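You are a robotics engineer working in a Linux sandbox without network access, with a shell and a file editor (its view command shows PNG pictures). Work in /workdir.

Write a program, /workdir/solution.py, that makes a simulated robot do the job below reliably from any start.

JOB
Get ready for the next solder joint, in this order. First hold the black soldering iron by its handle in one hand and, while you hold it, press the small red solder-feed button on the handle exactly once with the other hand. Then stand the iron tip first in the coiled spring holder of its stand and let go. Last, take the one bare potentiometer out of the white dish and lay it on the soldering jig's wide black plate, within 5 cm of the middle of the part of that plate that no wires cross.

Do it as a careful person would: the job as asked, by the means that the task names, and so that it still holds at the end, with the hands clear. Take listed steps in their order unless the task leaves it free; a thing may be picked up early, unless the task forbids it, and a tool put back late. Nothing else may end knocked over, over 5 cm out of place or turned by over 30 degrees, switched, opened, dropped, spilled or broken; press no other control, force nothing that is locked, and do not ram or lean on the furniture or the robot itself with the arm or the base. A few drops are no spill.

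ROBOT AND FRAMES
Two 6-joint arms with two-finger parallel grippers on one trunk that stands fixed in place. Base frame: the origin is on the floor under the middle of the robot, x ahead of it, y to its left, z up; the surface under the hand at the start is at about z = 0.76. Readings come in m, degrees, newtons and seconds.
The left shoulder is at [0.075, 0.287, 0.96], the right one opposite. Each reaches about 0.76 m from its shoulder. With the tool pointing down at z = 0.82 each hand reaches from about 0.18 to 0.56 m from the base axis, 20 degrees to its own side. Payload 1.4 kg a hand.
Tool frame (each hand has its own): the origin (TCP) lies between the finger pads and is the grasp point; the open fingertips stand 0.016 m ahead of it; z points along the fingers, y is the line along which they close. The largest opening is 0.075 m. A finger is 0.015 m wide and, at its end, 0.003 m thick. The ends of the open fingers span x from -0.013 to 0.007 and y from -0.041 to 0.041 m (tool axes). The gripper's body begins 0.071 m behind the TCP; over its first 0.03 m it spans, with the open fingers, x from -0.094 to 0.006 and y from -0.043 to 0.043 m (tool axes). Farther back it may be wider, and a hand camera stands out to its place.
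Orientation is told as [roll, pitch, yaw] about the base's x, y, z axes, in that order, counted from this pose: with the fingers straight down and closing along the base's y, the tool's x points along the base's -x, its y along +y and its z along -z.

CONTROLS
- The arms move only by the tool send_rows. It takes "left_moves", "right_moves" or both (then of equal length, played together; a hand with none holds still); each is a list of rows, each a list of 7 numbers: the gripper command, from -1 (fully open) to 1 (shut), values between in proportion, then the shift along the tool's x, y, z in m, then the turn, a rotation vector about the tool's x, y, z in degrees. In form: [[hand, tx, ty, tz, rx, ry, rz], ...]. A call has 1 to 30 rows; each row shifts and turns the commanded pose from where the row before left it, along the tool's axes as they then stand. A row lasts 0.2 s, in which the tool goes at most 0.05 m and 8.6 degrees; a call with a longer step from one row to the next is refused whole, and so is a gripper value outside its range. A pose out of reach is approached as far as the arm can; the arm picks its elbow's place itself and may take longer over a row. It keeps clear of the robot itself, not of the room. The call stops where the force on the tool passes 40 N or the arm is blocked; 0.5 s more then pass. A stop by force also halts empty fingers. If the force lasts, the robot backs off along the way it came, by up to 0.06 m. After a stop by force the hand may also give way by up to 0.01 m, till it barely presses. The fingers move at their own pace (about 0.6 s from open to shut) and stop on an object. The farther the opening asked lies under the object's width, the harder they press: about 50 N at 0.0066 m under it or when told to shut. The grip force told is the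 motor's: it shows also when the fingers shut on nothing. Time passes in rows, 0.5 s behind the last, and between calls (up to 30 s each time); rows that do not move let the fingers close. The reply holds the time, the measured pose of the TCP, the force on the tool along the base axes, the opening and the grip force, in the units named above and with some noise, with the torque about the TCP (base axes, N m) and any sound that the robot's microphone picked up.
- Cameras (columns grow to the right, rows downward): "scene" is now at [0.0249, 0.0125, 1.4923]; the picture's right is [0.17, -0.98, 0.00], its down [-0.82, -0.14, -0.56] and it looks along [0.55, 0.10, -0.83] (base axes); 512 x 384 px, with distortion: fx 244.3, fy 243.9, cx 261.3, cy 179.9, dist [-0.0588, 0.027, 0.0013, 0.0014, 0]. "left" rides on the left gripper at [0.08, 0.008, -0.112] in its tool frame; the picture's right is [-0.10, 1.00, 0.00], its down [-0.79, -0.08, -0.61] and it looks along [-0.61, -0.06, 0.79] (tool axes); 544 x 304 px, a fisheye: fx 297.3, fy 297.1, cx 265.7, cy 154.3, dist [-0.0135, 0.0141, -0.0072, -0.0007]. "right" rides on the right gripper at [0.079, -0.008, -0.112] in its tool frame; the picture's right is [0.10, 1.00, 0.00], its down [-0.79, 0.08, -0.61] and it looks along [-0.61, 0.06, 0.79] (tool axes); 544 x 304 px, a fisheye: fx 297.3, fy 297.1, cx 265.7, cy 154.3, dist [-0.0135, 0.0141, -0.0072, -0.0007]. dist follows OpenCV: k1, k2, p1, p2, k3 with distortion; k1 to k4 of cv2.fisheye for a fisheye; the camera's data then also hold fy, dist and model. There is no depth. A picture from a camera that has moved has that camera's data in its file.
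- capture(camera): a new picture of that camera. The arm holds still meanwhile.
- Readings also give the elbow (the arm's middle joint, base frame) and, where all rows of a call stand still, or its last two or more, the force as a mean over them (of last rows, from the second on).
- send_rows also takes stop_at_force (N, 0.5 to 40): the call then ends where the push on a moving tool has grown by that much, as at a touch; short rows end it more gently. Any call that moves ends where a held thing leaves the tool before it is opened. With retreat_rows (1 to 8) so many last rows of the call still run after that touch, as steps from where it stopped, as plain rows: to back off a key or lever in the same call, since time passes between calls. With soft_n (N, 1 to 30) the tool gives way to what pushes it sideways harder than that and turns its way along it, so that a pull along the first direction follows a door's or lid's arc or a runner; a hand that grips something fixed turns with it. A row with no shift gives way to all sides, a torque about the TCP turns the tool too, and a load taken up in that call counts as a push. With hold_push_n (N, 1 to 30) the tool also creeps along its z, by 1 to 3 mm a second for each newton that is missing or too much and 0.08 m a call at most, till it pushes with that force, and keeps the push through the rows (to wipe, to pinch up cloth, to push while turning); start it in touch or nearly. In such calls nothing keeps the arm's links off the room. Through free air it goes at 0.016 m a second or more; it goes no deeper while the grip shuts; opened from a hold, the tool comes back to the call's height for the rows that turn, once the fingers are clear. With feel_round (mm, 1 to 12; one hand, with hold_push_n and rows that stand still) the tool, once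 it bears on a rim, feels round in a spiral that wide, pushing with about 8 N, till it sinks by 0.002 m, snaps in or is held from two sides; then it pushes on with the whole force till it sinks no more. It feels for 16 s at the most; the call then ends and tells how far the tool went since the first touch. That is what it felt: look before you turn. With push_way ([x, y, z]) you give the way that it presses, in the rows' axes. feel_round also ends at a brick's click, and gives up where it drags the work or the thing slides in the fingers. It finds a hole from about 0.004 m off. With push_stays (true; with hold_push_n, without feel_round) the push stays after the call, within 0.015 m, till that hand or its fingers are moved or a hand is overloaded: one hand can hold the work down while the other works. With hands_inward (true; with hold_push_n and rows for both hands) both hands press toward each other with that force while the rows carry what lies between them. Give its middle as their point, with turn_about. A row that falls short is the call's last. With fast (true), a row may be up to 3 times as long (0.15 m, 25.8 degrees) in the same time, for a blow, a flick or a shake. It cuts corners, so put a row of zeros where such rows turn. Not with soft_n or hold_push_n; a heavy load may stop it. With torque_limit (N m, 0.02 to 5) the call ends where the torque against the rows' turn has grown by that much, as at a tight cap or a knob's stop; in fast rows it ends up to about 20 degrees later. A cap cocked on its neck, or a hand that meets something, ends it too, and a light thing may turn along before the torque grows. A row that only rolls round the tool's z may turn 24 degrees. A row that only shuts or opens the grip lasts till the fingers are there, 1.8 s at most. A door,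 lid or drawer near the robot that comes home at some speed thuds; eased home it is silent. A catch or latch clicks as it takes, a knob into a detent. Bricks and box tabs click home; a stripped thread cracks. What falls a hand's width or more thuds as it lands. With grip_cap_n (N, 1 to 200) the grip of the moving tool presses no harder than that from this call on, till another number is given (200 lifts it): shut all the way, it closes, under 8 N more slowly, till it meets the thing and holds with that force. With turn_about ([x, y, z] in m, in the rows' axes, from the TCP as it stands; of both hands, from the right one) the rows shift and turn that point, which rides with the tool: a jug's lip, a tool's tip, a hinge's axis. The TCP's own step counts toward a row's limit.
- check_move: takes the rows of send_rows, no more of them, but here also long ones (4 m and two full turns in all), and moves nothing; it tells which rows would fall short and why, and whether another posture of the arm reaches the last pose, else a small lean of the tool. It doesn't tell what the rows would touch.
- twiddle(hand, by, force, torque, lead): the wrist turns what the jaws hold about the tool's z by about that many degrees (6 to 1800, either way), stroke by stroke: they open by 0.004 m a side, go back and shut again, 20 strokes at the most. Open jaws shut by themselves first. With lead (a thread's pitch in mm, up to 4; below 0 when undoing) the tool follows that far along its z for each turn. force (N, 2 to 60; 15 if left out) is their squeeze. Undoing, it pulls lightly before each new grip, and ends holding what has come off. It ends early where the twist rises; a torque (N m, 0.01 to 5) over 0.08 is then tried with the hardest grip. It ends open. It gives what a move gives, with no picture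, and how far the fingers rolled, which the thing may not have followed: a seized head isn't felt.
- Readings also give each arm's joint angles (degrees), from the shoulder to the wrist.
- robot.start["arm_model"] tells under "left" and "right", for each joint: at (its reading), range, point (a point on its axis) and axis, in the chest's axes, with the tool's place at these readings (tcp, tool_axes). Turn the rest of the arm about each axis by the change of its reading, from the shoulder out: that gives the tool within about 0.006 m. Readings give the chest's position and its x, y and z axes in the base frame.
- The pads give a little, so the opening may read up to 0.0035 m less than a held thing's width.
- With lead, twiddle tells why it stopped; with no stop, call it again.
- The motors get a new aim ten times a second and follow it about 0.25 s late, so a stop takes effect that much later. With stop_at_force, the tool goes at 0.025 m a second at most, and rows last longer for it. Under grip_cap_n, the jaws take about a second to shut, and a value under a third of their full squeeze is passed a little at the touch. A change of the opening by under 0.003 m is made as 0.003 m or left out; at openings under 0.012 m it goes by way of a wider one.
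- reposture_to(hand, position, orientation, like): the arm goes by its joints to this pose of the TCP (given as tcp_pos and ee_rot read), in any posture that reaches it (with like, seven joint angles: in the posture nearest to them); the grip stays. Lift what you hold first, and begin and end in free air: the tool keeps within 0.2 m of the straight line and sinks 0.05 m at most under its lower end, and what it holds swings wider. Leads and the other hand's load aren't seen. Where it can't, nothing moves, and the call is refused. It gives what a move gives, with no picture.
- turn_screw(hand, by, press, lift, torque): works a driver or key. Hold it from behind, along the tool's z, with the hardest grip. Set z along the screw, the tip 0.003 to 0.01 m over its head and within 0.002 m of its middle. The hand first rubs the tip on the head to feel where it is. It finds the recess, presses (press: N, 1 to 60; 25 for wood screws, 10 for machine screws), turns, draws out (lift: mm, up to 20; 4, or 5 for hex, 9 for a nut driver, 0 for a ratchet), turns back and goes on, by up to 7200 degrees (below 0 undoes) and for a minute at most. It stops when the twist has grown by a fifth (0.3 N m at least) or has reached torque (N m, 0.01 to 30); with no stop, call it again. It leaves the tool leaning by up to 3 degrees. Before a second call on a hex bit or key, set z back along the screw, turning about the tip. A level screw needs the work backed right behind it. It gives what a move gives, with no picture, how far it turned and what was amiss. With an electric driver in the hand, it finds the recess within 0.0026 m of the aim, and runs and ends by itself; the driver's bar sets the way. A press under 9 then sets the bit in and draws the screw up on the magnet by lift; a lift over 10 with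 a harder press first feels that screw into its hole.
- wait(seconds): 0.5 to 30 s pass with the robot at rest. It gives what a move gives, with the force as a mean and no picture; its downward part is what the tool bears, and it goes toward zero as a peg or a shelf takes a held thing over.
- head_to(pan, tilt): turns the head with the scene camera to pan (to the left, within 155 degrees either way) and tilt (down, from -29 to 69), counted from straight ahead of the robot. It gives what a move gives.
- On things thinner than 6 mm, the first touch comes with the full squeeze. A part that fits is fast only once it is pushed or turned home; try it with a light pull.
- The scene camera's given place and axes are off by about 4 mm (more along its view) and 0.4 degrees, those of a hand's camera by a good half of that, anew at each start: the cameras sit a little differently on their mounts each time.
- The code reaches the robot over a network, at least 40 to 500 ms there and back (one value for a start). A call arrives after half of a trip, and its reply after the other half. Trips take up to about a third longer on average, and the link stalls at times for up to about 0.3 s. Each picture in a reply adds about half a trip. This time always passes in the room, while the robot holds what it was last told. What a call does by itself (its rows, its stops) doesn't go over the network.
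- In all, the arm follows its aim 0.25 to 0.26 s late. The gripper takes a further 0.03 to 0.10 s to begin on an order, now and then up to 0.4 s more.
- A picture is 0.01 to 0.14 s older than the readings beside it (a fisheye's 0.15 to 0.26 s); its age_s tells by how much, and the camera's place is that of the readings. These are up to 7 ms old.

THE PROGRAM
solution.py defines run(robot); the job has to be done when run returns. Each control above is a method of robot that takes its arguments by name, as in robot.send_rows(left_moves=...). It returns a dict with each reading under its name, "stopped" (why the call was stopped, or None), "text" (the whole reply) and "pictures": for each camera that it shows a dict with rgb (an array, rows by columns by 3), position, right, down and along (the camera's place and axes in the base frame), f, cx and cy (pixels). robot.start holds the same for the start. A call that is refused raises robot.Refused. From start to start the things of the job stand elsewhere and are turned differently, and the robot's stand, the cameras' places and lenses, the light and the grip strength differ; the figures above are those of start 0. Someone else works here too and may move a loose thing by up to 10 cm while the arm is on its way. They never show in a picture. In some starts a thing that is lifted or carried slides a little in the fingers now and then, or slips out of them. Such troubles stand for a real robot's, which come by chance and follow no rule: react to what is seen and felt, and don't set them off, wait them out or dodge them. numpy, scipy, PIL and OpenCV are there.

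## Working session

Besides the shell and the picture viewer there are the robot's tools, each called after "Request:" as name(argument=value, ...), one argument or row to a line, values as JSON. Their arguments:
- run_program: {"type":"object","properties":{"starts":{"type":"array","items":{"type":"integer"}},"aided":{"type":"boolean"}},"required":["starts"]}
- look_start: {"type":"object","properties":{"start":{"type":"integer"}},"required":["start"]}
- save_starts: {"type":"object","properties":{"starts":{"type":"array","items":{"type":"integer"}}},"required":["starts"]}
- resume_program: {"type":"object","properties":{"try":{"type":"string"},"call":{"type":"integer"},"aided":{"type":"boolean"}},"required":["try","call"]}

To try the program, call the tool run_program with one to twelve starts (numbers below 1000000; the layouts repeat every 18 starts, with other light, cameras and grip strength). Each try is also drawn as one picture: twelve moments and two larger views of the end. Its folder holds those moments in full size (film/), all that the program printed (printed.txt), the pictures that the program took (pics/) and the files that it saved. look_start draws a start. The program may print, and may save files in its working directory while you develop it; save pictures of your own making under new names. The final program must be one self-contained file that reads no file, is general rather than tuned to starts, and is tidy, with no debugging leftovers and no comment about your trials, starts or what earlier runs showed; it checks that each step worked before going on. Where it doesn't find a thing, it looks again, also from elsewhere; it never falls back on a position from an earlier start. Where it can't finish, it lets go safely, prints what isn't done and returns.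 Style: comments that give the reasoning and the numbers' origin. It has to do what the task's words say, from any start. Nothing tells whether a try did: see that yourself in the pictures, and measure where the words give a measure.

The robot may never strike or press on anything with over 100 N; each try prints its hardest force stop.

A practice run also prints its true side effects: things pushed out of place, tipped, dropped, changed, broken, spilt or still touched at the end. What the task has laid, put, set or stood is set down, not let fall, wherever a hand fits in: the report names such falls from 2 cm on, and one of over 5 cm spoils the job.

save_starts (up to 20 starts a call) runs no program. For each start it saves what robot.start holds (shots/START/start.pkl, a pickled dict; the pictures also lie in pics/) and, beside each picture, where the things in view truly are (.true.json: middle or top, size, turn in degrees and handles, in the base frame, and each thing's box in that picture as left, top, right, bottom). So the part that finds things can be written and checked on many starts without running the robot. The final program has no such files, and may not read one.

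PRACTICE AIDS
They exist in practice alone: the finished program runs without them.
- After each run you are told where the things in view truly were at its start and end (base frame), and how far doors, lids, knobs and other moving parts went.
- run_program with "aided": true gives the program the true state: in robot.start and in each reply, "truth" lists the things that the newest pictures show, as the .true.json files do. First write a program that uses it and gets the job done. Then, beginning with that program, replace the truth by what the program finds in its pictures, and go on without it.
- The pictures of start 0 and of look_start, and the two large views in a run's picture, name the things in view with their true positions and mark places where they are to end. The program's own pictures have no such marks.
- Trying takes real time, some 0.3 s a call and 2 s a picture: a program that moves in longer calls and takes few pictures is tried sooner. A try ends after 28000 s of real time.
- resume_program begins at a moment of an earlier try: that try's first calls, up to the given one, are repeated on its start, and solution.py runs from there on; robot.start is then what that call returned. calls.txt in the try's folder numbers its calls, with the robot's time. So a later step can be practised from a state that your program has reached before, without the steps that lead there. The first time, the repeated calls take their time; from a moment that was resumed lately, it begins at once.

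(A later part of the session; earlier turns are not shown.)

Request:
run_program(
  starts=[200,201,202,203,204,205,206,207,208,209,210,211],
)

```text
start 200: the program ran to its end; ended at 198 s after 171 calls; force stops 0; side effects: none; picture: runs/043_start200/film.png
truly, at the start (base frame, m): soldering iron middle [0.312, -0.301, 0.771], turned 66.0 degrees; solder feed button middle [0.316, -0.302, 0.782], slid to -0.0 (shut 0.0, open 0.002); spring holder top [0.514, -0.216, 0.777], turned -90.0 degrees; jig-held potentiometer middle [0.47, 0.186, 0.773], turned -90.0 degrees; black jig plate top [0.33, -0.005, 0.779], turned -95.0 degrees; jig-held potentiometer middle [0.295, -0.052, 0.772], turned -95.0 degrees; jig-held potentiometer middle [0.311, -0.054, 0.772], turned -95.0 degrees; potentiometer shaft middle [0.294, -0.064, 0.77], turned to 150.0 degrees (shut 0.0, open 300.0); short paper sheet middle [0.337, -0.258, 0.76], its own corners [[0.261, -0.176, 0.76], [0.247, -0.316, 0.76], [0.411, -0.334, 0.76], [0.429, -0.206, 0.76]], 100% lying open; jig-held potentiometer middle [0.326, -0.055, 0.772], turned -95.0 degrees; potentiometer shaft middle [0.31, -0.066, 0.77], turned to 150.0 degrees (shut 0.0, open 300.0); potentiometer shaft middle [0.325, -0.067, 0.77], turned to 150.0 degrees (shut 0.0, open 300.0); jig-held potentiometer middle [0.342, -0.056, 0.772], turned -95.0 degrees; potentiometer shaft middle [0.341, -0.069, 0.77], turned to 150.0 degrees (shut 0.0, open 300.0); lead plug middle [0.327, 0.056, 0.763], turned to -0.1 degrees (shut 0.0, open 100.0); packing tape roll middle [0.463, -0.324, 0.797], turned -90.0 degrees
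truly, at the end (base frame, m): soldering iron middle [0.529, -0.209, 0.886], turned -147.0 degrees; solder feed button middle [0.517, -0.205, 0.888], slid to -0.0 (shut 0.0, open 0.002); spring holder top [0.514, -0.216, 0.777], turned -90.0 degrees; jig-held potentiometer middle [0.344, -0.014, 0.787], turned -90.0 degrees; black jig plate top [0.33, -0.005, 0.779], turned -95.0 degrees; lead dish middle [0.355, 0.54, 0.773], turned -90.0 degrees; iron cable middle [0.48, -0.387, 0.851]; kitchen scale tare button middle [0.299, 0.67, 0.779], slid to -0.0 (shut 0.0, open 0.002); solder feed tube middle [0.486, -0.431, 0.807]; short paper sheet middle [0.337, -0.258, 0.76], its own corners [[0.261, -0.176, 0.76], [0.247, -0.317, 0.76], [0.411, -0.334, 0.76], [0.429, -0.206, 0.76]], 100% lying open; packing tape roll middle [0.463, -0.324, 0.797], turned -90.0 degrees; heat dial middle [0.52, -0.566, 0.795], turned to 162.0 degrees (shut 0.0, open 270.0); spare solder spool middle [0.52, -0.495, 0.775], turned -90.0 degrees; pen cap middle [0.407, -0.252, 0.763], turned 94.0 degrees; cream card sheet middle [0.404, 0.262, 0.76], its own corners [[0.264, 0.452, 0.76], [0.26, 0.082, 0.76], [0.543, 0.072, 0.761], [0.547, 0.442, 0.76]], 100% lying open; circuit board middle [0.467, -0.314, 0.761], turned -97.0 degrees
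truly, parts that move: solder feed button slides from 0 (shut) to 2 (open) mm: -0 at the start, -0 to 2 on the way, -0 at the end; potentiometer shaft turns from 0 (shut) to 300 (open) degrees: 150 at the start, 150 to 150 on the way, 150 at the end; potentiometer shaft turns from 0 (shut) to 300 (open) degrees: 150 at the start, 150 to 150 on the way, 150 at the end; potentiometer shaft turns from 0 (shut) to 300 (open) degrees: 150 at the start, 150 to 150 on the way, 150 at the end; potentiometer shaft turns from 0 (shut) to 300 (open) degrees: 150 at the start, 150 to 150 on the way, 150 at the end; lead plug turns from 0 (shut) to 100 (open) degrees: -0.1 at the start, -0.2 to -0.1 on the way, -0.2 at the end; lead plug turns from 0 (shut) to 100 (open) degrees: -0 at the start, -0 to -0 on the way, -0 at the end; lead plug turns from 0 (shut) to 100 (open) degrees: -0 at the start, -0 to -0 on the way, -0 at the end

start 201: the program ran to its end; ended at 200 s after 171 calls; force stops 0; side effects: none; picture: runs/043_start201/film.png
truly, at the start (base frame, m): soldering iron middle [0.343, -0.269, 0.771], turned 112.0 degrees; solder feed button middle [0.347, -0.268, 0.782], slid to -0.0 (shut 0.0, open 0.002); spring holder top [0.564, -0.166, 0.777], turned -90.0 degrees; jig-held potentiometer middle [0.52, 0.236, 0.773], turned -90.0 degrees; black jig plate top [0.38, 0.045, 0.779], turned -95.0 degrees; jig-held potentiometer middle [0.345, -0.002, 0.772], turned -95.0 degrees; potentiometer shaft middle [0.344, -0.014, 0.77], turned to 150.0 degrees (shut 0.0, open 300.0); jig-held potentiometer middle [0.361, -0.004, 0.772], turned -95.0 degrees; short paper sheet middle [0.387, -0.208, 0.76], its own corners [[0.311, -0.126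, 0.76], [0.297, -0.266, 0.761], [0.461, -0.284, 0.76], [0.479, -0.156, 0.76]], 100% lying open; potentiometer shaft middle [0.36, -0.016, 0.77], turned to 150.0 degrees (shut 0.0, open 300.0); jig-held potentiometer middle [0.376, -0.005, 0.772], turned -95.0 degrees; potentiometer shaft middle [0.375, -0.017, 0.77], turned to 150.0 degrees (shut 0.0, open 300.0); lead plug middle [0.377, 0.106, 0.763], turned to -0.1 degrees (shut 0.0, open 100.0); jig-held potentiometer middle [0.392, -0.006, 0.772], turned -95.0 degrees; potentiometer shaft middle [0.391, -0.019, 0.77], turned to 150.0 degrees (shut 0.0, open 300.0); jig-held potentiometer middle [0.407, -0.008, 0.772], turned -95.0 degrees
truly, at the end (base frame, m): soldering iron middle [0.578, -0.162, 0.887], turned -173.0 degrees; solder feed button middle [0.566, -0.161, 0.889], slid to -0.0 (shut 0.0, open 0.002); spring holder top [0.564, -0.166, 0.777], turned -90.0 degrees; jig-held potentiometer middle [0.4, 0.057, 0.787], turned -93.0 degrees; black jig plate top [0.38, 0.045, 0.779], turned -95.0 degrees; lead dish middle [0.405, 0.59, 0.773], turned -90.0 degrees; kitchen scale tare button middle [0.349, 0.72, 0.779], slid to -0.0 (shut 0.0, open 0.002); cream card sheet middle [0.454, 0.312, 0.76], its own corners [[0.314, 0.502, 0.76], [0.31, 0.132, 0.76], [0.593, 0.122, 0.761], [0.597, 0.492, 0.76]], 100% lying open; solder feed tube middle [0.538, -0.406, 0.809]; iron cable middle [0.544, -0.33, 0.838]; red wire end middle [0.364, 0.21, 0.762], turned to -0.0 degrees (shut 0.0, open 40.0); yellow wire end middle [0.367, 0.21, 0.762], turned to 0.0 degrees (shut 0.0, open 40.0); short paper sheet middle [0.387, -0.208, 0.76], its own corners [[0.311, -0.126, 0.76], [0.297, -0.266, 0.76], [0.461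, -0.284, 0.76], [0.479, -0.156, 0.76]], 100% lying open; wire lead middle [0.366, 0.205, 0.762], turned 95.0 degrees; wire lead middle [0.438, 0.228, 0.765], turned -70.0 degrees; packing tape roll middle [0.513, -0.274, 0.797], turned -90.0 degrees
truly, parts that move: solder feed button slides from 0 (shut) to 2 (open) mm: -0 at the start, -0 to 1.8 on the way, -0 at the end; potentiometer shaft turns from 0 (shut) to 300 (open) degrees: 150 at the start, 150 to 150 on the way, 150 at the end; potentiometer shaft turns from 0 (shut) to 300 (open) degrees: 150 at the start, 150 to 150 on the way, 150 at the end; potentiometer shaft turns from 0 (shut) to 300 (open) degrees: 150 at the start, 150 to 150 on the way, 150 at the end; lead plug turns from 0 (shut) to 100 (open) degrees: -0.1 at the start, -0.4 to -0 on the way, -0.4 at the end; potentiometer shaft turns from 0 (shut) to 300 (open) degrees: 150 at the start, 150 to 150 on the way, 150 at the end; lead plug turns from 0 (shut) to 100 (open) degrees: -0 at the start, -0 to -0 on the way, -0 at the end; lead plug turns from 0 (shut) to 100 (open) degrees: -0 at the start, -0 to -0 on the way, -0 at the end

start 202: the program ran to its end; ended at 220 s after 218 calls; force stops 0; side effects: none; picture: runs/043_start202/film.png
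truly, at the start (base frame, m): soldering iron middle [0.421, -0.235, 0.771], turned 110.0 degrees; solder feed button middle [0.424, -0.233, 0.782], slid to -0.0 (shut 0.0, open 0.002); spring holder top [0.614, -0.166, 0.777], turned -90.0 degrees; jig-held potentiometer middle [0.57, 0.236, 0.773], turned -90.0 degrees; black jig plate top [0.43, 0.045, 0.779], turned -95.0 degrees; short paper sheet middle [0.437, -0.208, 0.76], its own corners [[0.361, -0.126, 0.76], [0.347, -0.266, 0.76], [0.511, -0.284, 0.76], [0.529, -0.156, 0.76]], 100% lying open; jig-held potentiometer middle [0.395, -0.002, 0.772], turned -95.0 degrees; potentiometer shaft middle [0.394, -0.014, 0.77], turned to 150.0 degrees (shut 0.0, open 300.0); jig-held potentiometer middle [0.411, -0.004, 0.772], turned -95.0 degrees; jig-held potentiometer middle [0.426, -0.005, 0.772], turned -95.0 degrees; lead plug middle [0.427, 0.106, 0.763], turned to -0.1 degrees (shut 0.0, open 100.0); jig-held potentiometer middle [0.442, -0.006, 0.772], turned -95.0 degrees; pen cap middle [0.507, -0.202, 0.763], turned 95.0 degrees; jig-held potentiometer middle [0.457, -0.008, 0.772], turned -95.0 degrees; soldering jig middle [0.469, -0.004, 0.77], turned -95.0 degrees; lower paper sheet middle [0.478, -0.095, 0.76], its own corners [[0.376, 0.012, 0.76], [0.355, -0.178, 0.761], [0.58, -0.204, 0.76], [0.6, -0.011, 0.76]], 100% lying open
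truly, at the end (base frame, m): soldering iron middle [0.629, -0.162, 0.887], turned -170.0 degrees; solder feed button middle [0.617, -0.16, 0.889], slid to -0.0 (shut 0.0, open 0.002); spring holder top [0.614, -0.166, 0.777], turned -90.0 degrees; jig-held potentiometer middle [0.441, 0.031, 0.787], turned -95.0 degrees; black jig plate top [0.43, 0.045, 0.779], turned -95.0 degrees; lead dish middle [0.455, 0.59, 0.773], turned -90.0 degrees; iron cable middle [0.57, -0.342, 0.85]; cream card sheet middle [0.504, 0.312, 0.76], its own corners [[0.364, 0.502, 0.76], [0.36, 0.132, 0.76], [0.643, 0.122, 0.761], [0.647, 0.492, 0.76]], 100% lying open; solder feed tube middle [0.583, -0.389, 0.809]; red wire end middle [0.414, 0.21, 0.762], turned to -0.0 degrees (shut 0.0, open 40.0); yellow wire end middle [0.417, 0.21, 0.762], turned to 0.0 degrees (shut 0.0, open 40.0); short paper sheet middle [0.437, -0.208, 0.76], its own corners [[0.361, -0.125, 0.76], [0.347, -0.266, 0.76], [0.51, -0.285, 0.76], [0.529, -0.157, 0.76]], 100% lying open; wire lead middle [0.416, 0.205, 0.762], turned 95.0 degrees; wire lead middle [0.49, 0.225, 0.762], turned -73.0 degrees; heat dial middle [0.62, -0.516, 0.795], turned to 162.0 degrees (shut 0.0, open 270.0); kitchen scale middle [0.485, 0.775, 0.769], turned -90.0 degrees
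truly, parts that move: solder feed button slides from 0 (shut) to 2 (open) mm: -0 at the start, -0 to 2 on the way, -0 at the end; potentiometer shaft turns from 0 (shut) to 300 (open) degrees: 150 at the start, 150 to 150 on the way, 150 at the end; lead plug turns from 0 (shut) to 100 (open) degrees: -0.1 at the start, -0.2 to -0.1 on the way, -0.2 at the end; lead plug turns from 0 (shut) to 100 (open) degrees: -0 at the start, -0 to -0 on the way, -0 at the end; lead plug turns from 0 (shut) to 100 (open) degrees: -0 at the start, -0 to -0 on the way, -0 at the end; lead plug turns from 0 (shut) to 100 (open) degrees: -0 at the start, -0 to -0 on the way, -0 at the end; lead plug turns from 0 (shut) to 100 (open) degrees: -0 at the start, -0 to -0 on the way, -0 at the end; lead wire turns from 0 (shut) to 100 (open) degrees: -0 at the start, -0 to -0 on the way, -0 at the end

start 203: the program ran to its end; ended at 207 s after 194 calls; force stops 0; side effects: none; picture: runs/043_start203/film.png
truly, at the start (base frame, m): soldering iron middle [0.443, -0.255, 0.771], turned 105.0 degrees; solder feed button middle [0.447, -0.254, 0.782], slid to -0.0 (shut 0.0, open 0.002); spring holder top [0.664, -0.166, 0.777], turned -90.0 degrees; jig-held potentiometer middle [0.62, 0.236, 0.773], turned -90.0 degrees; black jig plate top [0.48, 0.045, 0.779], turned -95.0 degrees; jig-held potentiometer middle [0.445, -0.002, 0.772], turned -95.0 degrees; jig-held potentiometer middle [0.461, -0.004, 0.772], turned -95.0 degrees; jig-held potentiometer middle [0.476, -0.005, 0.772], turned -95.0 degrees; jig-held potentiometer middle [0.492, -0.006, 0.772], turned -95.0 degrees; jig-held potentiometer middle [0.508, -0.008, 0.772], turned -95.0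 degrees; soldering jig middle [0.519, -0.004, 0.77], turned -95.0 degrees; jig-held potentiometer middle [0.523, -0.009, 0.772], turned -95.0 degrees; iron cable middle [0.529, -0.608, 0.764]; solder feed tube middle [0.517, -0.641, 0.764]; jig-held potentiometer middle [0.539, -0.01, 0.772], turned -95.0 degrees; lead wire middle [0.555, 0.022, 0.78], turned to -0.7 degrees (shut 0.0, open 100.0)
truly, at the end (base frame, m): soldering iron middle [0.678, -0.159, 0.887], turned -157.0 degrees; solder feed button middle [0.665, -0.16, 0.889], slid to -0.0 (shut 0.0, open 0.002); spring holder top [0.664, -0.166, 0.777], turned -90.0 degrees; jig-held potentiometer middle [0.501, 0.052, 0.787], turned -109.0 degrees; black jig plate top [0.48, 0.045, 0.779], turned -95.0 degrees; lead dish middle [0.505, 0.59, 0.773], turned -90.0 degrees; red wire end middle [0.464, 0.21, 0.762], turned to -0.0 degrees (shut 0.0, open 40.0); yellow wire end middle [0.467, 0.21, 0.762], turned to 0.0 degrees (shut 0.0, open 40.0); cream card sheet middle [0.554, 0.312, 0.76], its own corners [[0.414, 0.502, 0.76], [0.41, 0.132, 0.76], [0.693, 0.122, 0.761], [0.697, 0.492, 0.76]], 100% lying open; wire lead middle [0.466, 0.205, 0.762], turned 95.0 degrees; short paper sheet middle [0.487, -0.208, 0.76], its own corners [[0.411, -0.126, 0.76], [0.397, -0.266, 0.76], [0.561, -0.284, 0.76], [0.579, -0.156, 0.76]], 100% lying open; lead wire middle [0.469, 0.17, 0.762], turned to 0.0 degrees (shut 0.0, open 100.0); wire lead middle [0.538, 0.228, 0.763], turned -69.0 degrees; wire lead middle [0.541, 0.225, 0.762], turned -73.0 degrees
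truly, parts that move: solder feed button slides from 0 (shut) to 2 (open) mm: -0 at the start, -0 to 1.9 on the way, -0 at the end; lead wire turns from 0 (shut) to 100 (open) degrees: -0.7 at the start, -0.7 to 0 on the way, 0 at the end; lead plug turns from 0 (shut) to 100 (open) degrees: -0 at the start, -0 to -0 on the way, -0 at the end; lead plug turns from 0 (shut) to 100 (open) degrees: -0 at the start, -0 to -0 on the way, -0 at the end; lead plug turns from 0 (shut) to 100 (open) degrees: -0 at the start, -0 to -0 on the way, -0 at the end; lead plug turns from 0 (shut) to 100 (open) degrees: -0 at the start, -0 to -0 on the way, -0 at the end; lead plug turns from 0 (shut) to 100 (open) degrees: 0 at the start, 0 to 0 on the way, 0 at the end; lead plug turns from 0 (shut) to 100 (open) degrees: -0 at the start, -0 to -0 on the way, -0 at the end

start 204: the program ran to its end; ended at 198 s after 185 calls; force stops 0; side effects: none; picture: runs/043_start204/film.png
truly, at the start (base frame, m): soldering iron middle [0.297, -0.317, 0.771], turned 70.0 degrees; solder feed button middle [0.3, -0.318, 0.782], slid to -0.0 (shut 0.0, open 0.002); spring holder top [0.514, -0.216, 0.777], turned -90.0 degrees; jig-held potentiometer middle [0.47, 0.186, 0.773], turned -90.0 degrees; black jig plate top [0.33, -0.005, 0.779], turned -95.0 degrees; packing tape roll middle [0.463, -0.324, 0.797], turned -90.0 degrees; short paper sheet middle [0.337, -0.258, 0.76], its own corners [[0.261, -0.176, 0.76], [0.247, -0.316, 0.761], [0.411, -0.334, 0.76], [0.429, -0.206, 0.76]], 100% lying open; pen cap middle [0.407, -0.252, 0.763], turned 95.0 degrees; lead plug middle [0.327, 0.056, 0.763], turned to -0.1 degrees (shut 0.0, open 100.0);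 jig-held potentiometer middle [0.295, -0.052, 0.772], turned -95.0 degrees; circuit board middle [0.467, -0.314, 0.761], turned -97.0 degrees; lead wire middle [0.32, 0.12, 0.762], turned to 0.0 degrees (shut 0.0, open 100.0); jig-held potentiometer middle [0.311, -0.054, 0.772], turned -95.0 degrees; jig-held potentiometer middle [0.326, -0.055, 0.772], turned -95.0 degrees; potentiometer shaft middle [0.294, -0.064, 0.77], turned to 150.0 degrees (shut 0.0, open 300.0); lead plug middle [0.407, 0.064, 0.777], turned to 0.0 degrees (shut 0.0, open 100.0)
truly, at the end (base frame, m): soldering iron middle [0.53, -0.216, 0.886], turned -175.0 degrees; solder feed button middle [0.52, -0.209, 0.888], slid to -0.0 (shut 0.0, open 0.002); spring holder top [0.514, -0.216, 0.777], turned -90.0 degrees; jig-held potentiometer middle [0.354, 0.014, 0.787], turned -95.0 degrees; black jig plate top [0.33, -0.005, 0.779], turned -95.0 degrees; lead dish middle [0.355, 0.54, 0.773], turned -90.0 degrees; iron cable middle [0.482, -0.392, 0.848]; solder feed tube middle [0.486, -0.44, 0.806]; short paper sheet middle [0.337, -0.258, 0.76], its own corners [[0.26, -0.176, 0.76], [0.247, -0.317, 0.76], [0.411, -0.334, 0.76], [0.429, -0.206, 0.76]], 100% lying open; packing tape roll middle [0.463, -0.324, 0.797], turned -90.0 degrees; cream card sheet middle [0.404, 0.262, 0.76], its own corners [[0.264, 0.452, 0.76], [0.26, 0.082, 0.76], [0.543, 0.072, 0.761], [0.547, 0.442, 0.76]], 100% lying open; heat dial middle [0.52, -0.566, 0.795], turned to 162.0 degrees (shut 0.0, open 270.0); spare solder spool middle [0.52, -0.495, 0.775], turned -90.0 degrees; pen cap middle [0.407, -0.252, 0.763], turned 95.0 degrees; circuit board middle [0.467, -0.314, 0.761], turned -97.0 degrees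; kitchen scale middle [0.385, 0.725, 0.769], turned -90.0 degrees
truly, parts that move: solder feed button slides from 0 (shut) to 2 (open) mm: -0 at the start, -0 to 2 on the way, -0 at the end; lead plug turns from 0 (shut) to 100 (open) degrees: -0.1 at the start, -0.3 to -0.1 on the way, -0.3 at the end; lead wire turns from 0 (shut) to 100 (open) degrees: 0 at the start, 0 to 0 on the way, 0 at the end; potentiometer shaft turns from 0 (shut) to 300 (open) degrees: 150 at the start, 150 to 150 on the way, 150 at the end; lead plug turns from 0 (shut) to 100 (open) degrees: 0 at the start, 0 to 0 on the way, 0 at the end; lead plug turns from 0 (shut) to 100 (open) degrees: -0 at the start, -0 to -0 on the way, -0 at the end; lead plug turns from 0 (shut) to 100 (open) degrees: -0 at the start, -0 to -0 on the way, -0 at the end; lead wire turns from 0 (shut) to 100 (open) degrees: 0 at the start, 0 to 0 on the way, 0 at the end
Not done: one press of the feed button. Of 3 clicks heard, 3 came under the left hand.

start 205: the program ran to its end; ended at 210 s after 193 calls; force stops 0; side effects: none; picture: runs/043_start205/film.png
truly, at the start (base frame, m): soldering iron middle [0.418, -0.19, 0.771], turned 102.0 degrees; solder feed button middle [0.422, -0.188, 0.782], slid to -0.0 (shut 0.0, open 0.002); spring holder top [0.614, -0.116, 0.777], turned -90.0 degrees; jig-held potentiometer middle [0.57, 0.286, 0.773], turned -90.0 degrees; black jig plate top [0.43, 0.095, 0.779], turned -95.0 degrees; jig-held potentiometer middle [0.395, 0.048, 0.772], turned -95.0 degrees; lead plug middle [0.427, 0.156, 0.763], turned to -0.1 degrees (shut 0.0, open 100.0); jig-held potentiometer middle [0.411, 0.046, 0.772], turned -95.0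 degrees; jig-held potentiometer middle [0.426, 0.045, 0.772], turned -95.0 degrees; jig-held potentiometer middle [0.442, 0.044, 0.772], turned -95.0 degrees; soldering jig middle [0.469, 0.046, 0.77], turned -95.0 degrees; jig-held potentiometer middle [0.457, 0.042, 0.772], turned -95.0 degrees; jig-held potentiometer middle [0.473, 0.041, 0.772], turned -95.0 degrees; lead plug middle [0.507, 0.164, 0.778], turned to 0.0 degrees (shut 0.0, open 100.0); lead wire middle [0.505, 0.072, 0.78], turned to -0.7 degrees (shut 0.0, open 100.0); jig-held potentiometer middle [0.489, 0.04, 0.772], turned -95.0 degrees
truly, at the end (base frame, m): soldering iron middle [0.628, -0.11, 0.887], turned -161.0 degrees; solder feed button middle [0.615, -0.111, 0.889], slid to -0.0 (shut 0.0, open 0.002); spring holder top [0.614, -0.116, 0.777], turned -90.0 degrees; jig-held potentiometer middle [0.447, 0.109, 0.787], turned -96.0 degrees; black jig plate top [0.43, 0.095, 0.779], turned -95.0 degrees; red wire end middle [0.414, 0.26, 0.762], turned to -0.0 degrees (shut 0.0, open 40.0); yellow wire end middle [0.417, 0.26, 0.762], turned to 0.0 degrees (shut 0.0, open 40.0); lead dish middle [0.455, 0.64, 0.773], turned -90.0 degrees; wire lead middle [0.416, 0.255, 0.762], turned 95.0 degrees; cream card sheet middle [0.504, 0.362, 0.76], its own corners [[0.364, 0.552, 0.76], [0.36, 0.182, 0.76], [0.643, 0.172, 0.761], [0.647, 0.542, 0.76]], 100% lying open; wire lead middle [0.484, 0.276, 0.763], turned -71.0 degrees; lead wire middle [0.419, 0.22, 0.762], turned to 0.0 degrees (shut 0.0, open 100.0); wire lead middle [0.491, 0.275, 0.763], turned -73.0 degrees; yellow wire end middle [0.485, 0.272, 0.762], turned to -1.0 degrees (shut 0.0, open 40.0); red wire end middle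 [0.487, 0.272, 0.764], turned to 0.1 degrees (shut 0.0, open 40.0); wire lead middle [0.5, 0.271, 0.762], turned -65.0 degrees
truly, parts that move: solder feed button slides from 0 (shut) to 2 (open) mm: -0 at the start, -0 to 2 on the way, -0 at the end; lead plug turns from 0 (shut) to 100 (open) degrees: -0.1 at the start, -0.4 to -0.1 on the way, -0.4 at the end; lead plug turns from 0 (shut) to 100 (open) degrees: 0 at the start, 0 to 0 on the way, 0 at the end; lead wire turns from 0 (shut) to 100 (open) degrees: -0.7 at the start, -0.7 to 0 on the way, 0 at the end; lead plug turns from 0 (shut) to 100 (open) degrees: -0 at the start, -0 to -0 on the way, -0 at the end; lead plug turns from 0 (shut) to 100 (open) degrees: 0 at the start, 0 to 0 on the way, 0 at the end; lead plug turns from 0 (shut) to 100 (open) degrees: -0 at the start, -0 to -0 on the way, -0 at the end; lead wire turns from 0 (shut) to 100 (open) degrees: 0 at the start, 0 to 0 on the way, 0 at the end

start 206: the program ran to its end; ended at 205 s after 186 calls; force stops 0; side effects: none; picture: runs/043_start206/film.png
truly, at the start (base frame, m): soldering iron middle [0.365, -0.299, 0.771], turned 96.0 degrees; solder feed button middle [0.369, -0.298, 0.782], slid to -0.0 (shut 0.0, open 0.002); spring holder top [0.564, -0.216, 0.777], turned -90.0 degrees; jig-held potentiometer middle [0.52, 0.186, 0.773], turned -90.0 degrees; black jig plate top [0.38, -0.005, 0.779], turned -95.0 degrees; short paper sheet middle [0.387, -0.258, 0.76], its own corners [[0.311, -0.176, 0.76], [0.297, -0.316, 0.76], [0.461, -0.334, 0.76], [0.479, -0.206, 0.76]], 100% lying open; jig-held potentiometer middle [0.345, -0.052, 0.772], turned -95.0 degrees; lead plug middle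 [0.377, 0.056, 0.763], turned to -0.2 degrees (shut 0.0, open 100.0); potentiometer shaft middle [0.344, -0.065, 0.77], turned to 150.0 degrees (shut 0.0, open 300.0); jig-held potentiometer middle [0.361, -0.054, 0.772], turned -95.0 degrees; potentiometer shaft middle [0.36, -0.066, 0.77], turned to 150.0 degrees (shut 0.0, open 300.0); pen cap middle [0.457, -0.252, 0.763], turned 94.0 degrees; jig-held potentiometer middle [0.376, -0.055, 0.772], turned -95.0 degrees; lower paper sheet middle [0.428, -0.145, 0.76], its own corners [[0.326, -0.038, 0.76], [0.305, -0.228, 0.761], [0.53, -0.254, 0.76], [0.55, -0.061, 0.76]], 100% lying open; potentiometer shaft middle [0.375, -0.067, 0.77], turned to 150.0 degrees (shut 0.0, open 300.0); jig-held potentiometer middle [0.392, -0.056, 0.772], turned -95.0 degrees
truly, at the end (base frame, m): soldering iron middle [0.577, -0.206, 0.886], turned -138.0 degrees; solder feed button middle [0.564, -0.206, 0.888], slid to -0.0 (shut 0.0, open 0.002); spring holder top [0.564, -0.216, 0.777], turned -90.0 degrees; jig-held potentiometer middle [0.39, -0.006, 0.787], turned -89.0 degrees; black jig plate top [0.38, -0.005, 0.779], turned -95.0 degrees; lead dish middle [0.405, 0.54, 0.773], turned -90.0 degrees; iron cable middle [0.533, -0.377, 0.851]; solder feed tube middle [0.535, -0.43, 0.813]; short paper sheet middle [0.387, -0.258, 0.76], its own corners [[0.311, -0.176, 0.76], [0.297, -0.316, 0.76], [0.461, -0.335, 0.76], [0.479, -0.206, 0.76]], 100% lying open; packing tape roll middle [0.513, -0.324, 0.797], turned -90.0 degrees; kitchen scale middle [0.435, 0.725, 0.769], turned -90.0 degrees; pen cap middle [0.457, -0.252, 0.763], turned 94.0 degrees; cream card sheet middle [0.454, 0.262, 0.76], its own corners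 [[0.314, 0.452, 0.76], [0.31, 0.082, 0.76], [0.593, 0.072, 0.761], [0.597, 0.442, 0.76]], 100% lying open; heat dial middle [0.57, -0.566, 0.795], turned to 162.0 degrees (shut 0.0, open 270.0); circuit board middle [0.517, -0.314, 0.761], turned -97.0 degrees; spare solder spool middle [0.57, -0.495, 0.775], turned -90.0 degrees
truly, parts that move: solder feed button slides from 0 (shut) to 2 (open) mm: -0 at the start, -0 to 2 on the way, -0 at the end; lead plug turns from 0 (shut) to 100 (open) degrees: -0.2 at the start, -0.4 to -0.2 on the way, -0.4 at the end; potentiometer shaft turns from 0 (shut) to 300 (open) degrees: 150 at the start, 150 to 150 on the way, 150 at the end; potentiometer shaft turns from 0 (shut) to 300 (open) degrees: 150 at the start, 150 to 150 on the way, 150 at the end; potentiometer shaft turns from 0 (shut) to 300 (open) degrees: 150 at the start, 150 to 150 on the way, 150 at the end; lead plug turns from 0 (shut) to 100 (open) degrees: -0 at the start, -0 to -0 on the way, -0 at the end; lead plug turns from 0 (shut) to 100 (open) degrees: -0 at the start, -0 to -0 on the way, -0 at the end; lead plug turns from 0 (shut) to 100 (open) degrees: -0 at the start, -0 to -0 on the way, -0 at the end

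start 207: the program ran to its end; ended at 240 s after 207 calls; force stops 0; side effects: none; picture: runs/043_start207/film.png
truly, at the start (base frame, m): soldering iron middle [0.377, -0.256, 0.771], turned 86.0 degrees; solder feed button middle [0.381, -0.256, 0.782], slid to -0.0 (shut 0.0, open 0.002); spring holder top [0.564, -0.166, 0.777], turned -90.0 degrees; jig-held potentiometer middle [0.52, 0.236, 0.773], turned -90.0 degrees; black jig plate top [0.38, 0.045, 0.779], turned -95.0 degrees; short paper sheet middle [0.387, -0.208, 0.76], its own corners [[0.311, -0.126, 0.76], [0.297, -0.266, 0.76], [0.461, -0.284, 0.76], [0.479, -0.156, 0.76]], 100% lying open; jig-held potentiometer middle [0.345, -0.002, 0.772], turned -95.0 degrees; potentiometer shaft middle [0.344, -0.015, 0.77], turned to 150.0 degrees (shut 0.0, open 300.0); jig-held potentiometer middle [0.361, -0.004, 0.772], turned -95.0 degrees; potentiometer shaft middle [0.36, -0.016, 0.77], turned to 150.0 degrees (shut 0.0, open 300.0); jig-held potentiometer middle [0.376, -0.005, 0.772], turned -95.0 degrees; pen cap middle [0.457, -0.202, 0.763], turned 95.0 degrees; potentiometer shaft middle [0.375, -0.017, 0.77], turned to 150.0 degrees (shut 0.0, open 300.0); lead plug middle [0.377, 0.106, 0.763], turned to -0.2 degrees (shut 0.0, open 100.0); jig-held potentiometer middle [0.392, -0.006, 0.772], turned -95.0 degrees; lead wire middle [0.374, 0.13, 0.762], turned to 0.0 degrees (shut 0.0, open 100.0)
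truly, at the end (base frame, m): soldering iron middle [0.579, -0.163, 0.887], turned -176.0 degrees; solder feed button middle [0.567, -0.161, 0.889], slid to -0.0 (shut 0.0, open 0.002); spring holder top [0.564, -0.166, 0.777], turned -90.0 degrees; jig-held potentiometer middle [0.371, 0.036, 0.786], turned -79.0 degrees; black jig plate top [0.38, 0.045, 0.779], turned -95.0 degrees; lead dish middle [0.405, 0.59, 0.773], turned -90.0 degrees; solder feed tube middle [0.53, -0.407, 0.81]; kitchen scale tare button middle [0.349, 0.72, 0.779], slid to -0.0 (shut 0.0, open 0.002); iron cable middle [0.534, -0.336, 0.852]; cream card sheet middle [0.454, 0.312, 0.76], its own corners [[0.314, 0.502, 0.76], [0.31, 0.132, 0.76], [0.593, 0.122, 0.761], [0.597, 0.492, 0.76]], 100% lying open; red wire end middle [0.365, 0.21, 0.762], turned to -0.0 degrees (shut 0.0, open 40.0); yellow wire end middle [0.367, 0.21, 0.762], turned to 0.0 degrees (shut 0.0, open 40.0); short paper sheet middle [0.387, -0.208, 0.76], its own corners [[0.311, -0.126, 0.76], [0.297, -0.266, 0.76], [0.461, -0.284, 0.76], [0.48, -0.156, 0.76]], 100% lying open; wire lead middle [0.366, 0.205, 0.762], turned 95.0 degrees; heat dial middle [0.57, -0.516, 0.795], turned to 162.0 degrees (shut 0.0, open 270.0); wire lead middle [0.438, 0.228, 0.765], turned -71.0 degrees
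truly, parts that move: solder feed button slides from 0 (shut) to 2 (open) mm: -0 at the start, -0 to 2 on the way, -0 at the end; potentiometer shaft turns from 0 (shut) to 300 (open) degrees: 150 at the start, 150 to 150 on the way, 150 at the end; potentiometer shaft turns from 0 (shut) to 300 (open) degrees: 150 at the start, 150 to 150 on the way, 150 at the end; potentiometer shaft turns from 0 (shut) to 300 (open) degrees: 150 at the start, 150 to 150 on the way, 150 at the end; lead plug turns from 0 (shut) to 100 (open) degrees: -0.2 at the start, -0.3 to -0 on the way, -0.3 at the end; lead wire turns from 0 (shut) to 100 (open) degrees: 0 at the start, 0 to 0 on the way, 0 at the end; lead plug turns from 0 (shut) to 100 (open) degrees: -0 at the start, -0 to -0 on the way, -0 at the end; lead plug turns from 0 (shut) to 100 (open) degrees: -0 at the start, -0 to -0 on the way, -0 at the end

start 208: the program ran to its end; ended at 266 s after 221 calls; force stops 0; side effects: none; picture: runs/043_start208/film.png
truly, at the start (base frame, m): soldering iron middle [0.301, -0.248, 0.771], turned 76.0 degrees; solder feed button middle [0.305, -0.248, 0.782], slid to -0.0 (shut 0.0, open 0.002); spring holder top [0.514, -0.166, 0.777], turned -90.0 degrees; jig-held potentiometer middle [0.47, 0.236, 0.773], turned -90.0 degrees; black jig plate top [0.33, 0.045, 0.779], turned -95.0 degrees; short paper sheet middle [0.337, -0.208, 0.76], its own corners [[0.261, -0.126, 0.76], [0.247, -0.266, 0.761], [0.411, -0.284, 0.76], [0.429, -0.156, 0.76]], 100% lying open; pen cap middle [0.407, -0.202, 0.763], turned 94.0 degrees; packing tape roll middle [0.463, -0.274, 0.797], turned -90.0 degrees; jig-held potentiometer middle [0.295, -0.002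, 0.772], turned -95.0 degrees; jig-held potentiometer middle [0.311, -0.004, 0.772], turned -95.0 degrees; potentiometer shaft middle [0.294, -0.014, 0.77], turned to 150.0 degrees (shut 0.0, open 300.0); jig-held potentiometer middle [0.326, -0.005, 0.772], turned -95.0 degrees; potentiometer shaft middle [0.31, -0.016, 0.77], turned to 150.0 degrees (shut 0.0, open 300.0); potentiometer shaft middle [0.325, -0.017, 0.77], turned to 150.0 degrees (shut 0.0, open 300.0); jig-held potentiometer middle [0.342, -0.006, 0.772], turned -95.0 degrees; potentiometer shaft middle [0.341, -0.019, 0.77], turned to 150.0 degrees (shut 0.0, open 300.0)
truly, at the end (base frame, m): soldering iron middle [0.529, -0.172, 0.887], turned 155.0 degrees; solder feed button middle [0.521, -0.163, 0.889], slid to -0.0 (shut 0.0, open 0.002); spring holder top [0.514, -0.166, 0.777], turned -90.0 degrees; jig-held potentiometer middle [0.336, 0.052, 0.787], turned -89.0 degrees; black jig plate top [0.33, 0.045, 0.779], turned -95.0 degrees; lead dish middle [0.355, 0.59, 0.773], turned -90.0 degrees; iron cable middle [0.47, -0.351, 0.856]; solder feed tube middle [0.479, -0.386, 0.806]; cream card sheet middle [0.404, 0.312, 0.76], its own corners [[0.264, 0.502, 0.76], [0.26, 0.132, 0.76], [0.543, 0.122, 0.761], [0.547, 0.492, 0.76]], 100% lying open; heat dial middle [0.52, -0.516, 0.795], turned to 162.0 degrees (shut 0.0, open 270.0); packing tape roll middle [0.459, -0.276, 0.797], turned -92.0 degrees; spare solder spool middle [0.52, -0.445, 0.775], turned -90.0 degrees; feed dial middle [0.52, -0.565, 0.795], turned to 90.0 degrees (shut 0.0, open 270.0); station power switch middle [0.527, -0.616, 0.835], turned to -13.0 degrees (shut -13.0, open 13.0); short paper sheet middle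 [0.337, -0.208, 0.76], its own corners [[0.261, -0.126, 0.76], [0.248, -0.267, 0.76], [0.412, -0.284, 0.76], [0.43, -0.156, 0.76]], 100% lying open; red wire end middle [0.314, 0.21, 0.762], turned to -0.0 degrees (shut 0.0, open 40.0)
truly, parts that move: solder feed button slides from 0 (shut) to 2 (open) mm: -0 at the start, -0 to 2 on the way, -0 at the end; potentiometer shaft turns from 0 (shut) to 300 (open) degrees: 150 at the start, 150 to 150 on the way, 150 at the end; potentiometer shaft turns from 0 (shut) to 300 (open) degrees: 150 at the start, 150 to 150 on the way, 150 at the end; potentiometer shaft turns from 0 (shut) to 300 (open) degrees: 150 at the start, 150 to 150 on the way, 150 at the end; potentiometer shaft turns from 0 (shut) to 300 (open) degrees: 150 at the start, 150 to 150 on the way, 150 at the end; lead plug turns from 0 (shut) to 100 (open) degrees: -0 at the start, -0 to -0 on the way, -0 at the end; lead plug turns from 0 (shut) to 100 (open) degrees: -0 at the start, -0 to -0 on the way, -0 at the end; lead wire turns from 0 (shut) to 100 (open) degrees: 0 at the start, 0 to 0 on the way, 0 at the end
While pressing the iron's button and standing it in its coil: the iron isn't seen over the coil.

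start 209: the program ran to its end; ended at 232 s after 191 calls; force stops 0; side effects: none; picture: runs/043_start209/film.png
truly, at the start (base frame, m): soldering iron middle [0.29, -0.169, 0.771], turned 105.0 degrees; solder feed button middle [0.294, -0.168, 0.782], slid to -0.0 (shut 0.0, open 0.002); spring holder top [0.514, -0.066, 0.777], turned -90.0 degrees; jig-held potentiometer middle [0.47, 0.336, 0.773], turned -90.0 degrees; black jig plate top [0.33, 0.145, 0.779], turned -95.0 degrees; lead wire middle [0.402, 0.179, 0.78], turned to -0.0 degrees (shut 0.0, open 100.0); lead plug middle [0.407, 0.214, 0.777], turned to 0.0 degrees (shut 0.0, open 100.0); lead plug middle [0.327, 0.206, 0.763], turned to -0.1 degrees (shut 0.0, open 100.0); lead wire middle [0.425, 0.18, 0.78], turned to -0.0 degrees (shut 0.0, open 100.0); lead plug middle [0.427, 0.216, 0.778], turned to 0.0 degrees (shut 0.0, open 100.0); lead wire middle [0.324, 0.23, 0.762], turned to 0.0 degrees (shut 0.0, open 100.0); lead wire middle [0.436, 0.178, 0.781], turned to -0.2 degrees (shut 0.0, open 100.0); lead plug middle [0.444, 0.213, 0.782], turned to -0.0 degrees (shut 0.0, open 100.0); lead wire middle [0.322, 0.25, 0.762], turned to -0.2 degrees (shut 0.0, open 100.0); lead wire middle [0.405, 0.122, 0.78], turned to -0.7 degrees (shut 0.0, open 100.0); lead wire middle [0.448, 0.18, 0.78], turned to -0.0 degrees (shut 0.0, open 100.0)
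truly, at the end (base frame, m): soldering iron middle [0.516, -0.065, 0.89], turned 24.0 degrees; solder feed button middle [0.504, -0.068, 0.889], slid to -0.0 (shut 0.0, open 0.002); spring holder top [0.514, -0.066, 0.777], turned -90.0 degrees; jig-held potentiometer middle [0.345, 0.147, 0.787], turned -96.0 degrees; black jig plate top [0.33, 0.145, 0.779], turned -95.0 degrees; red wire end middle [0.314, 0.31, 0.762], turned to -0.0 degrees (shut 0.0, open 40.0); yellow wire end middle [0.317, 0.31, 0.762], turned to 0.0 degrees (shut 0.0, open 40.0); cream card sheet middle [0.404, 0.412, 0.76], its own corners [[0.264, 0.602, 0.76], [0.26, 0.232, 0.76], [0.543, 0.222, 0.761], [0.547, 0.592, 0.76]], 100% lying open; wire lead middle [0.316, 0.305, 0.762], turned 95.0 degrees; wire lead middle [0.388, 0.328, 0.765], turned -71.0 degrees; wire lead middle [0.39, 0.325, 0.762], turned -73.0 degrees; red wire end middle [0.391, 0.324, 0.766], turned to -0.0 degrees (shut 0.0, open 40.0); yellow wire end middle [0.39, 0.323, 0.764], turned to -0.0 degrees (shut 0.0, open 40.0); wire lead middle [0.399, 0.321, 0.762], turned -65.0 degrees; lead wire middle [0.32, 0.27, 0.762], turned to 0.0 degrees (shut 0.0, open 100.0); yellow wire end middle [0.392, 0.319, 0.761], turned to 0.0 degrees (shut 0.0, open 40.0)
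truly, parts that move: solder feed button slides from 0 (shut) to 2 (open) mm: -0 at the start, -0 to 2 on the way, -0 at the end; lead wire turns from 0 (shut) to 100 (open) degrees: -0 at the start, -0 to -0 on the way, -0 at the end; lead plug turns from 0 (shut) to 100 (open) degrees: 0 at the start, 0 to 0 on the way, 0 at the end; lead plug turns from 0 (shut) to 100 (open) degrees: -0.1 at the start, -0.1 to -0.1 on the way, -0.1 at the end; lead wire turns from 0 (shut) to 100 (open) degrees: -0 at the start, -0.1 to -0 on the way, -0.1 at the end; lead plug turns from 0 (shut) to 100 (open) degrees: 0 at the start, 0 to 0 on the way, 0 at the end; lead wire turns from 0 (shut) to 100 (open) degrees: 0 at the start, 0 to 0 on the way, 0 at the end; lead wire turns from 0 (shut) to 100 (open) degrees: -0.2 at the start, -0.2 to -0.2 on the way, -0.2 at the end

start 210: the program ran to its end; ended at 254 s after 201 calls; force stops 0; side effects: none; picture: runs/043_start210/film.png
truly, at the start (base frame, m): soldering iron middle [0.267, -0.197, 0.771], turned 87.0 degrees; solder feed button middle [0.271, -0.197, 0.782], slid to -0.0 (shut 0.0, open 0.002); spring holder top [0.514, -0.116, 0.777], turned -90.0 degrees; jig-held potentiometer middle [0.47, 0.286, 0.773], turned -90.0 degrees; black jig plate top [0.33, 0.095, 0.779], turned -95.0 degrees; jig-held potentiometer middle [0.311, 0.046, 0.772], turned -95.0 degrees; jig-held potentiometer middle [0.295, 0.048, 0.772], turned -95.0 degrees; jig-held potentiometer middle [0.326, 0.045, 0.772], turned -95.0 degrees; lead wire middle [0.402, 0.129, 0.78], turned to -0.0 degrees (shut 0.0, open 100.0); jig-held potentiometer middle [0.342, 0.044, 0.772], turned -95.0 degrees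; soldering jig middle [0.369, 0.046, 0.77], turned -95.0 degrees; potentiometer shaft middle [0.31, 0.034, 0.77], turned to 150.0 degrees (shut 0.0, open 300.0); lead wire middle [0.405, 0.072, 0.78], turned to -0.7 degrees (shut 0.0, open 100.0); jig-held potentiometer middle [0.357, 0.042, 0.772], turned -95.0 degrees; lead plug middle [0.327, 0.156, 0.763], turned to -0.1 degrees (shut 0.0, open 100.0); potentiometer shaft middle [0.294, 0.036, 0.77], turned to 150.0 degrees (shut 0.0, open 300.0)
truly, at the end (base frame, m): soldering iron middle [0.53, -0.113, 0.887], turned -173.0 degrees; solder feed button middle [0.518, -0.11, 0.889], slid to -0.0 (shut 0.0, open 0.002); spring holder top [0.514, -0.116, 0.777], turned -90.0 degrees; jig-held potentiometer middle [0.334, 0.105, 0.787], turned -87.0 degrees; black jig plate top [0.33, 0.095, 0.779], turned -95.0 degrees; cream card sheet middle [0.404, 0.362, 0.76], its own corners [[0.264, 0.552, 0.76], [0.26, 0.182, 0.76], [0.543, 0.172, 0.761], [0.547, 0.542, 0.76]], 100% lying open; lead dish middle [0.355, 0.64, 0.773], turned -90.0 degrees; red wire end middle [0.314, 0.26, 0.762], turned to -0.0 degrees (shut 0.0, open 40.0); yellow wire end middle [0.317, 0.26, 0.761], turned to 0.0 degrees (shut 0.0, open 40.0); wire lead middle [0.388, 0.278, 0.765], turned -71.0 degrees; wire lead middle [0.39, 0.275, 0.762], turned -73.0 degrees; wire lead middle [0.316, 0.255, 0.762], turned 95.0 degrees; red wire end middle [0.391, 0.274, 0.766], turned to -0.0 degrees (shut 0.0, open 40.0); yellow wire end middle [0.39, 0.273, 0.764], turned to -0.0 degrees (shut 0.0, open 40.0); wire lead middle [0.399, 0.271, 0.762], turned -65.0 degrees; iron cable middle [0.475, -0.291, 0.849]
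truly, parts that move: solder feed button slides from 0 (shut) to 2 (open) mm: -0 at the start, -0 to 2 on the way, -0 at the end; lead wire turns from 0 (shut) to 100 (open) degrees: -0 at the start, -0 to -0 on the way, -0 at the end; potentiometer shaft turns from 0 (shut) to 300 (open) degrees: 150 at the start, 150 to 150 on the way, 150 at the end; lead wire turns from 0 (shut) to 100 (open) degrees: -0.7 at the start, -0.7 to -0.7 on the way, -0.7 at the end; lead plug turns from 0 (shut) to 100 (open) degrees: -0.1 at the start, -0.4 to -0.1 on the way, -0.4 at the end; potentiometer shaft turns from 0 (shut) to 300 (open) degrees: 150 at the start, 150 to 150 on the way, 150 at the end; lead plug turns from 0 (shut) to 100 (open) degrees: 0 at the start, 0 to 0 on the way, 0 at the end; lead plug turns from 0 (shut) to 100 (open) degrees: -0 at the start, -0 to -0 on the way, -0 at the end
While pressing the iron's button and standing it in its coil: the fingers jammed before they met the handle.

start 211: the program ran to its end; ended at 249 s after 187 calls; force stops 0; side effects: none; picture: runs/043_start211/film.png
truly, at the start (base frame, m): soldering iron middle [0.228, -0.249, 0.771], turned 96.0 degrees; solder feed button middle [0.232, -0.248, 0.782], slid to -0.0 (shut 0.0, open 0.002); spring holder top [0.464, -0.166, 0.777], turned -90.0 degrees; jig-held potentiometer middle [0.42, 0.236, 0.773], turned -90.0 degrees; black jig plate top [0.28, 0.045, 0.779], turned -95.0 degrees; jig-held potentiometer middle [0.261, -0.004, 0.772], turned -95.0 degrees; jig-held potentiometer middle [0.276, -0.005, 0.772], turned -95.0 degrees; jig-held potentiometer middle [0.245, -0.002, 0.772], turned -95.0 degrees; jig-held potentiometer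 middle [0.292, -0.006, 0.772], turned -95.0 degrees; potentiometer shaft middle [0.26, -0.016, 0.77], turned to 150.0 degrees (shut 0.0, open 300.0); potentiometer shaft middle [0.275, -0.017, 0.77], turned to 150.0 degrees (shut 0.0, open 300.0); potentiometer shaft middle [0.244, -0.014, 0.77], turned to 150.0 degrees (shut 0.0, open 300.0); jig-held potentiometer middle [0.308, -0.008, 0.772], turned -95.0 degrees; potentiometer shaft middle [0.291, -0.019, 0.77], turned to 150.0 degrees (shut 0.0, open 300.0); potentiometer shaft middle [0.306, -0.02, 0.77], turned to 150.0 degrees (shut 0.0, open 300.0); soldering jig middle [0.319, -0.004, 0.77], turned -95.0 degrees
truly, at the end (base frame, m): soldering iron middle [0.478, -0.169, 0.887], turned 157.0 degrees; solder feed button middle [0.467, -0.163, 0.889], slid to -0.0 (shut 0.0, open 0.002); spring holder top [0.464, -0.166, 0.777], turned -90.0 degrees; jig-held potentiometer middle [0.299, 0.016, 0.786], turned -116.0 degrees; black jig plate top [0.28, 0.045, 0.779], turned -95.0 degrees; lead dish middle [0.305, 0.59, 0.773], turned -90.0 degrees; iron cable middle [0.429, -0.347, 0.851]; solder feed tube middle [0.431, -0.405, 0.808]; heat dial middle [0.47, -0.516, 0.795], turned to 162.0 degrees (shut 0.0, open 270.0); kitchen scale tare button middle [0.249, 0.72, 0.779], slid to -0.0 (shut 0.0, open 0.002); spare solder spool middle [0.47, -0.445, 0.775], turned -90.0 degrees; cream card sheet middle [0.354, 0.312, 0.76], its own corners [[0.214, 0.502, 0.76], [0.21, 0.132, 0.76], [0.493, 0.122, 0.761], [0.497, 0.492, 0.76]], 100% lying open; feed dial middle [0.47, -0.565, 0.795], turned to 90.0 degrees (shut 0.0, open 270.0); station power switch middle [0.477, -0.616, 0.835], turned to -13.0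 degrees (shut -13.0, open 13.0); packing tape roll middle [0.413, -0.274, 0.797], turned -90.0 degrees; feeder spool middle [0.565, -0.56, 0.903], turned to 0.0 degrees (shut 0.0, open 360.0)
truly, parts that move: solder feed button slides from 0 (shut) to 2 (open) mm: -0 at the start, -0 to 2 on the way, -0 at the end; potentiometer shaft turns from 0 (shut) to 300 (open) degrees: 150 at the start, 150 to 150 on the way, 150 at the end; potentiometer shaft turns from 0 (shut) to 300 (open) degrees: 150 at the start, 150 to 150 on the way, 150 at the end; potentiometer shaft turns from 0 (shut) to 300 (open) degrees: 150 at the start, 150 to 150 on the way, 150 at the end; potentiometer shaft turns from 0 (shut) to 300 (open) degrees: 150 at the start, 150 to 150 on the way, 150 at the end; potentiometer shaft turns from 0 (shut) to 300 (open) degrees: 150 at the start, 150 to 150 on the way, 150 at the end; lead wire turns from 0 (shut) to 100 (open) degrees: -0 at the start, -0 to -0 on the way, -0 at the end; lead wire turns from 0 (shut) to 100 (open) degrees: -0 at the start, -0 to -0 on the way, -0 at the end
```

```bash
cd /workdir; ls runs/043_start204 runs/043_start204/pics | head -70 | tr '\n' ' '; echo; sed -n 30,90p runs/043_start204/calls.txt | cut -c1-170
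```

```text
runs/043_start204: calls.txt film film.png pics printed.txt solution.py  runs/043_start204/pics: 000_left.json 000_left.png 000_right.json 000_right.png 000_scene.json 000_scene.png 003_scene.json 003_scene.png 004_scene.json 004_scene.png 006_right.json 006_right.png 008_right.json 008_right.png 011_right.json 011_right.png 013_right.json 013_right.png 015_right.json 015_right.png 031_right.json 031_right.png 033_right.json 033_right.png 045_right.json 045_right.png 047_right.json 047_right.png 051_left.json 051_left.png 053_left.json 053_left.png 055_left.json 055_left.png 058_left.json 058_left.png 060_left.json 060_left.png 061_right.json 061_right.png 063_right.json 063_right.png 066_left.json 066_left.png 069_left.json 069_left.png 070_right.json 070_right.png 072_right.json 072_right.png 109_scene.json 109_scene.png 112_left.json 112_left.png 114_left.json 114_left.png 116_left.json 116_left.png 117_scene.json 117_scene.png 118_right.json 
30 25.5 s capture
31 28.7 s send_rows
32 29.5 s send_rows
33 30.9 s send_rows
34 31.7 s send_rows
35 33.4 s send_rows
36 34.4 s send_rows
37 35.8 s send_rows
38 36.5 s send_rows
39 37.9 s send_rows
40 37.9 s capture
41 39.2 s wait
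42 39.2 s capture
43 45.9 s send_rows
44 47.0 s send_rows
45 47.1 s capture
46 48.2 s wait
47 48.2 s capture
48 49.3 s wait
49 49.4 s capture
50 51.0 s send_rows
51 51.0 s capture
52 52.1 s wait
53 52.2 s capture
54 52.3 s capture
55 53.3 s wait
56 53.4 s capture
57 54.2 s send_rows
58 55.2 s send_rows
59 55.2 s capture
60 56.3 s wait
61 56.4 s capture
62 56.5 s capture
63 57.6 s wait
64 57.6 s capture
65 59.1 s send_rows
66 60.3 s send_rows
67 61.8 s send_rows
68 62.6 s send_rows
69 63.4 s send_rows
70 65.9 s send_rows
71 67.1 s send_rows
72 68.3 s send_rows
73 69.4 s send_rows
74 70.6 s send_rows
75 71.8 s send_rows
76 72.9 s send_rows
77 74.1 s send_rows
78 75.2 s send_rows
79 76.4 s send_rows
80 77.6 s send_rows
81 78.8 s send_rows
82 79.9 s send_rows
83 81.1 s send_rows
84 82.2 s send_rows
85 83.4 s send_rows
86 84.6 s send_rows
87 85.7 s send_rows
88 86.9 s send_rows
89 88.5 s send_rows
90 89.8 s send_rows
```

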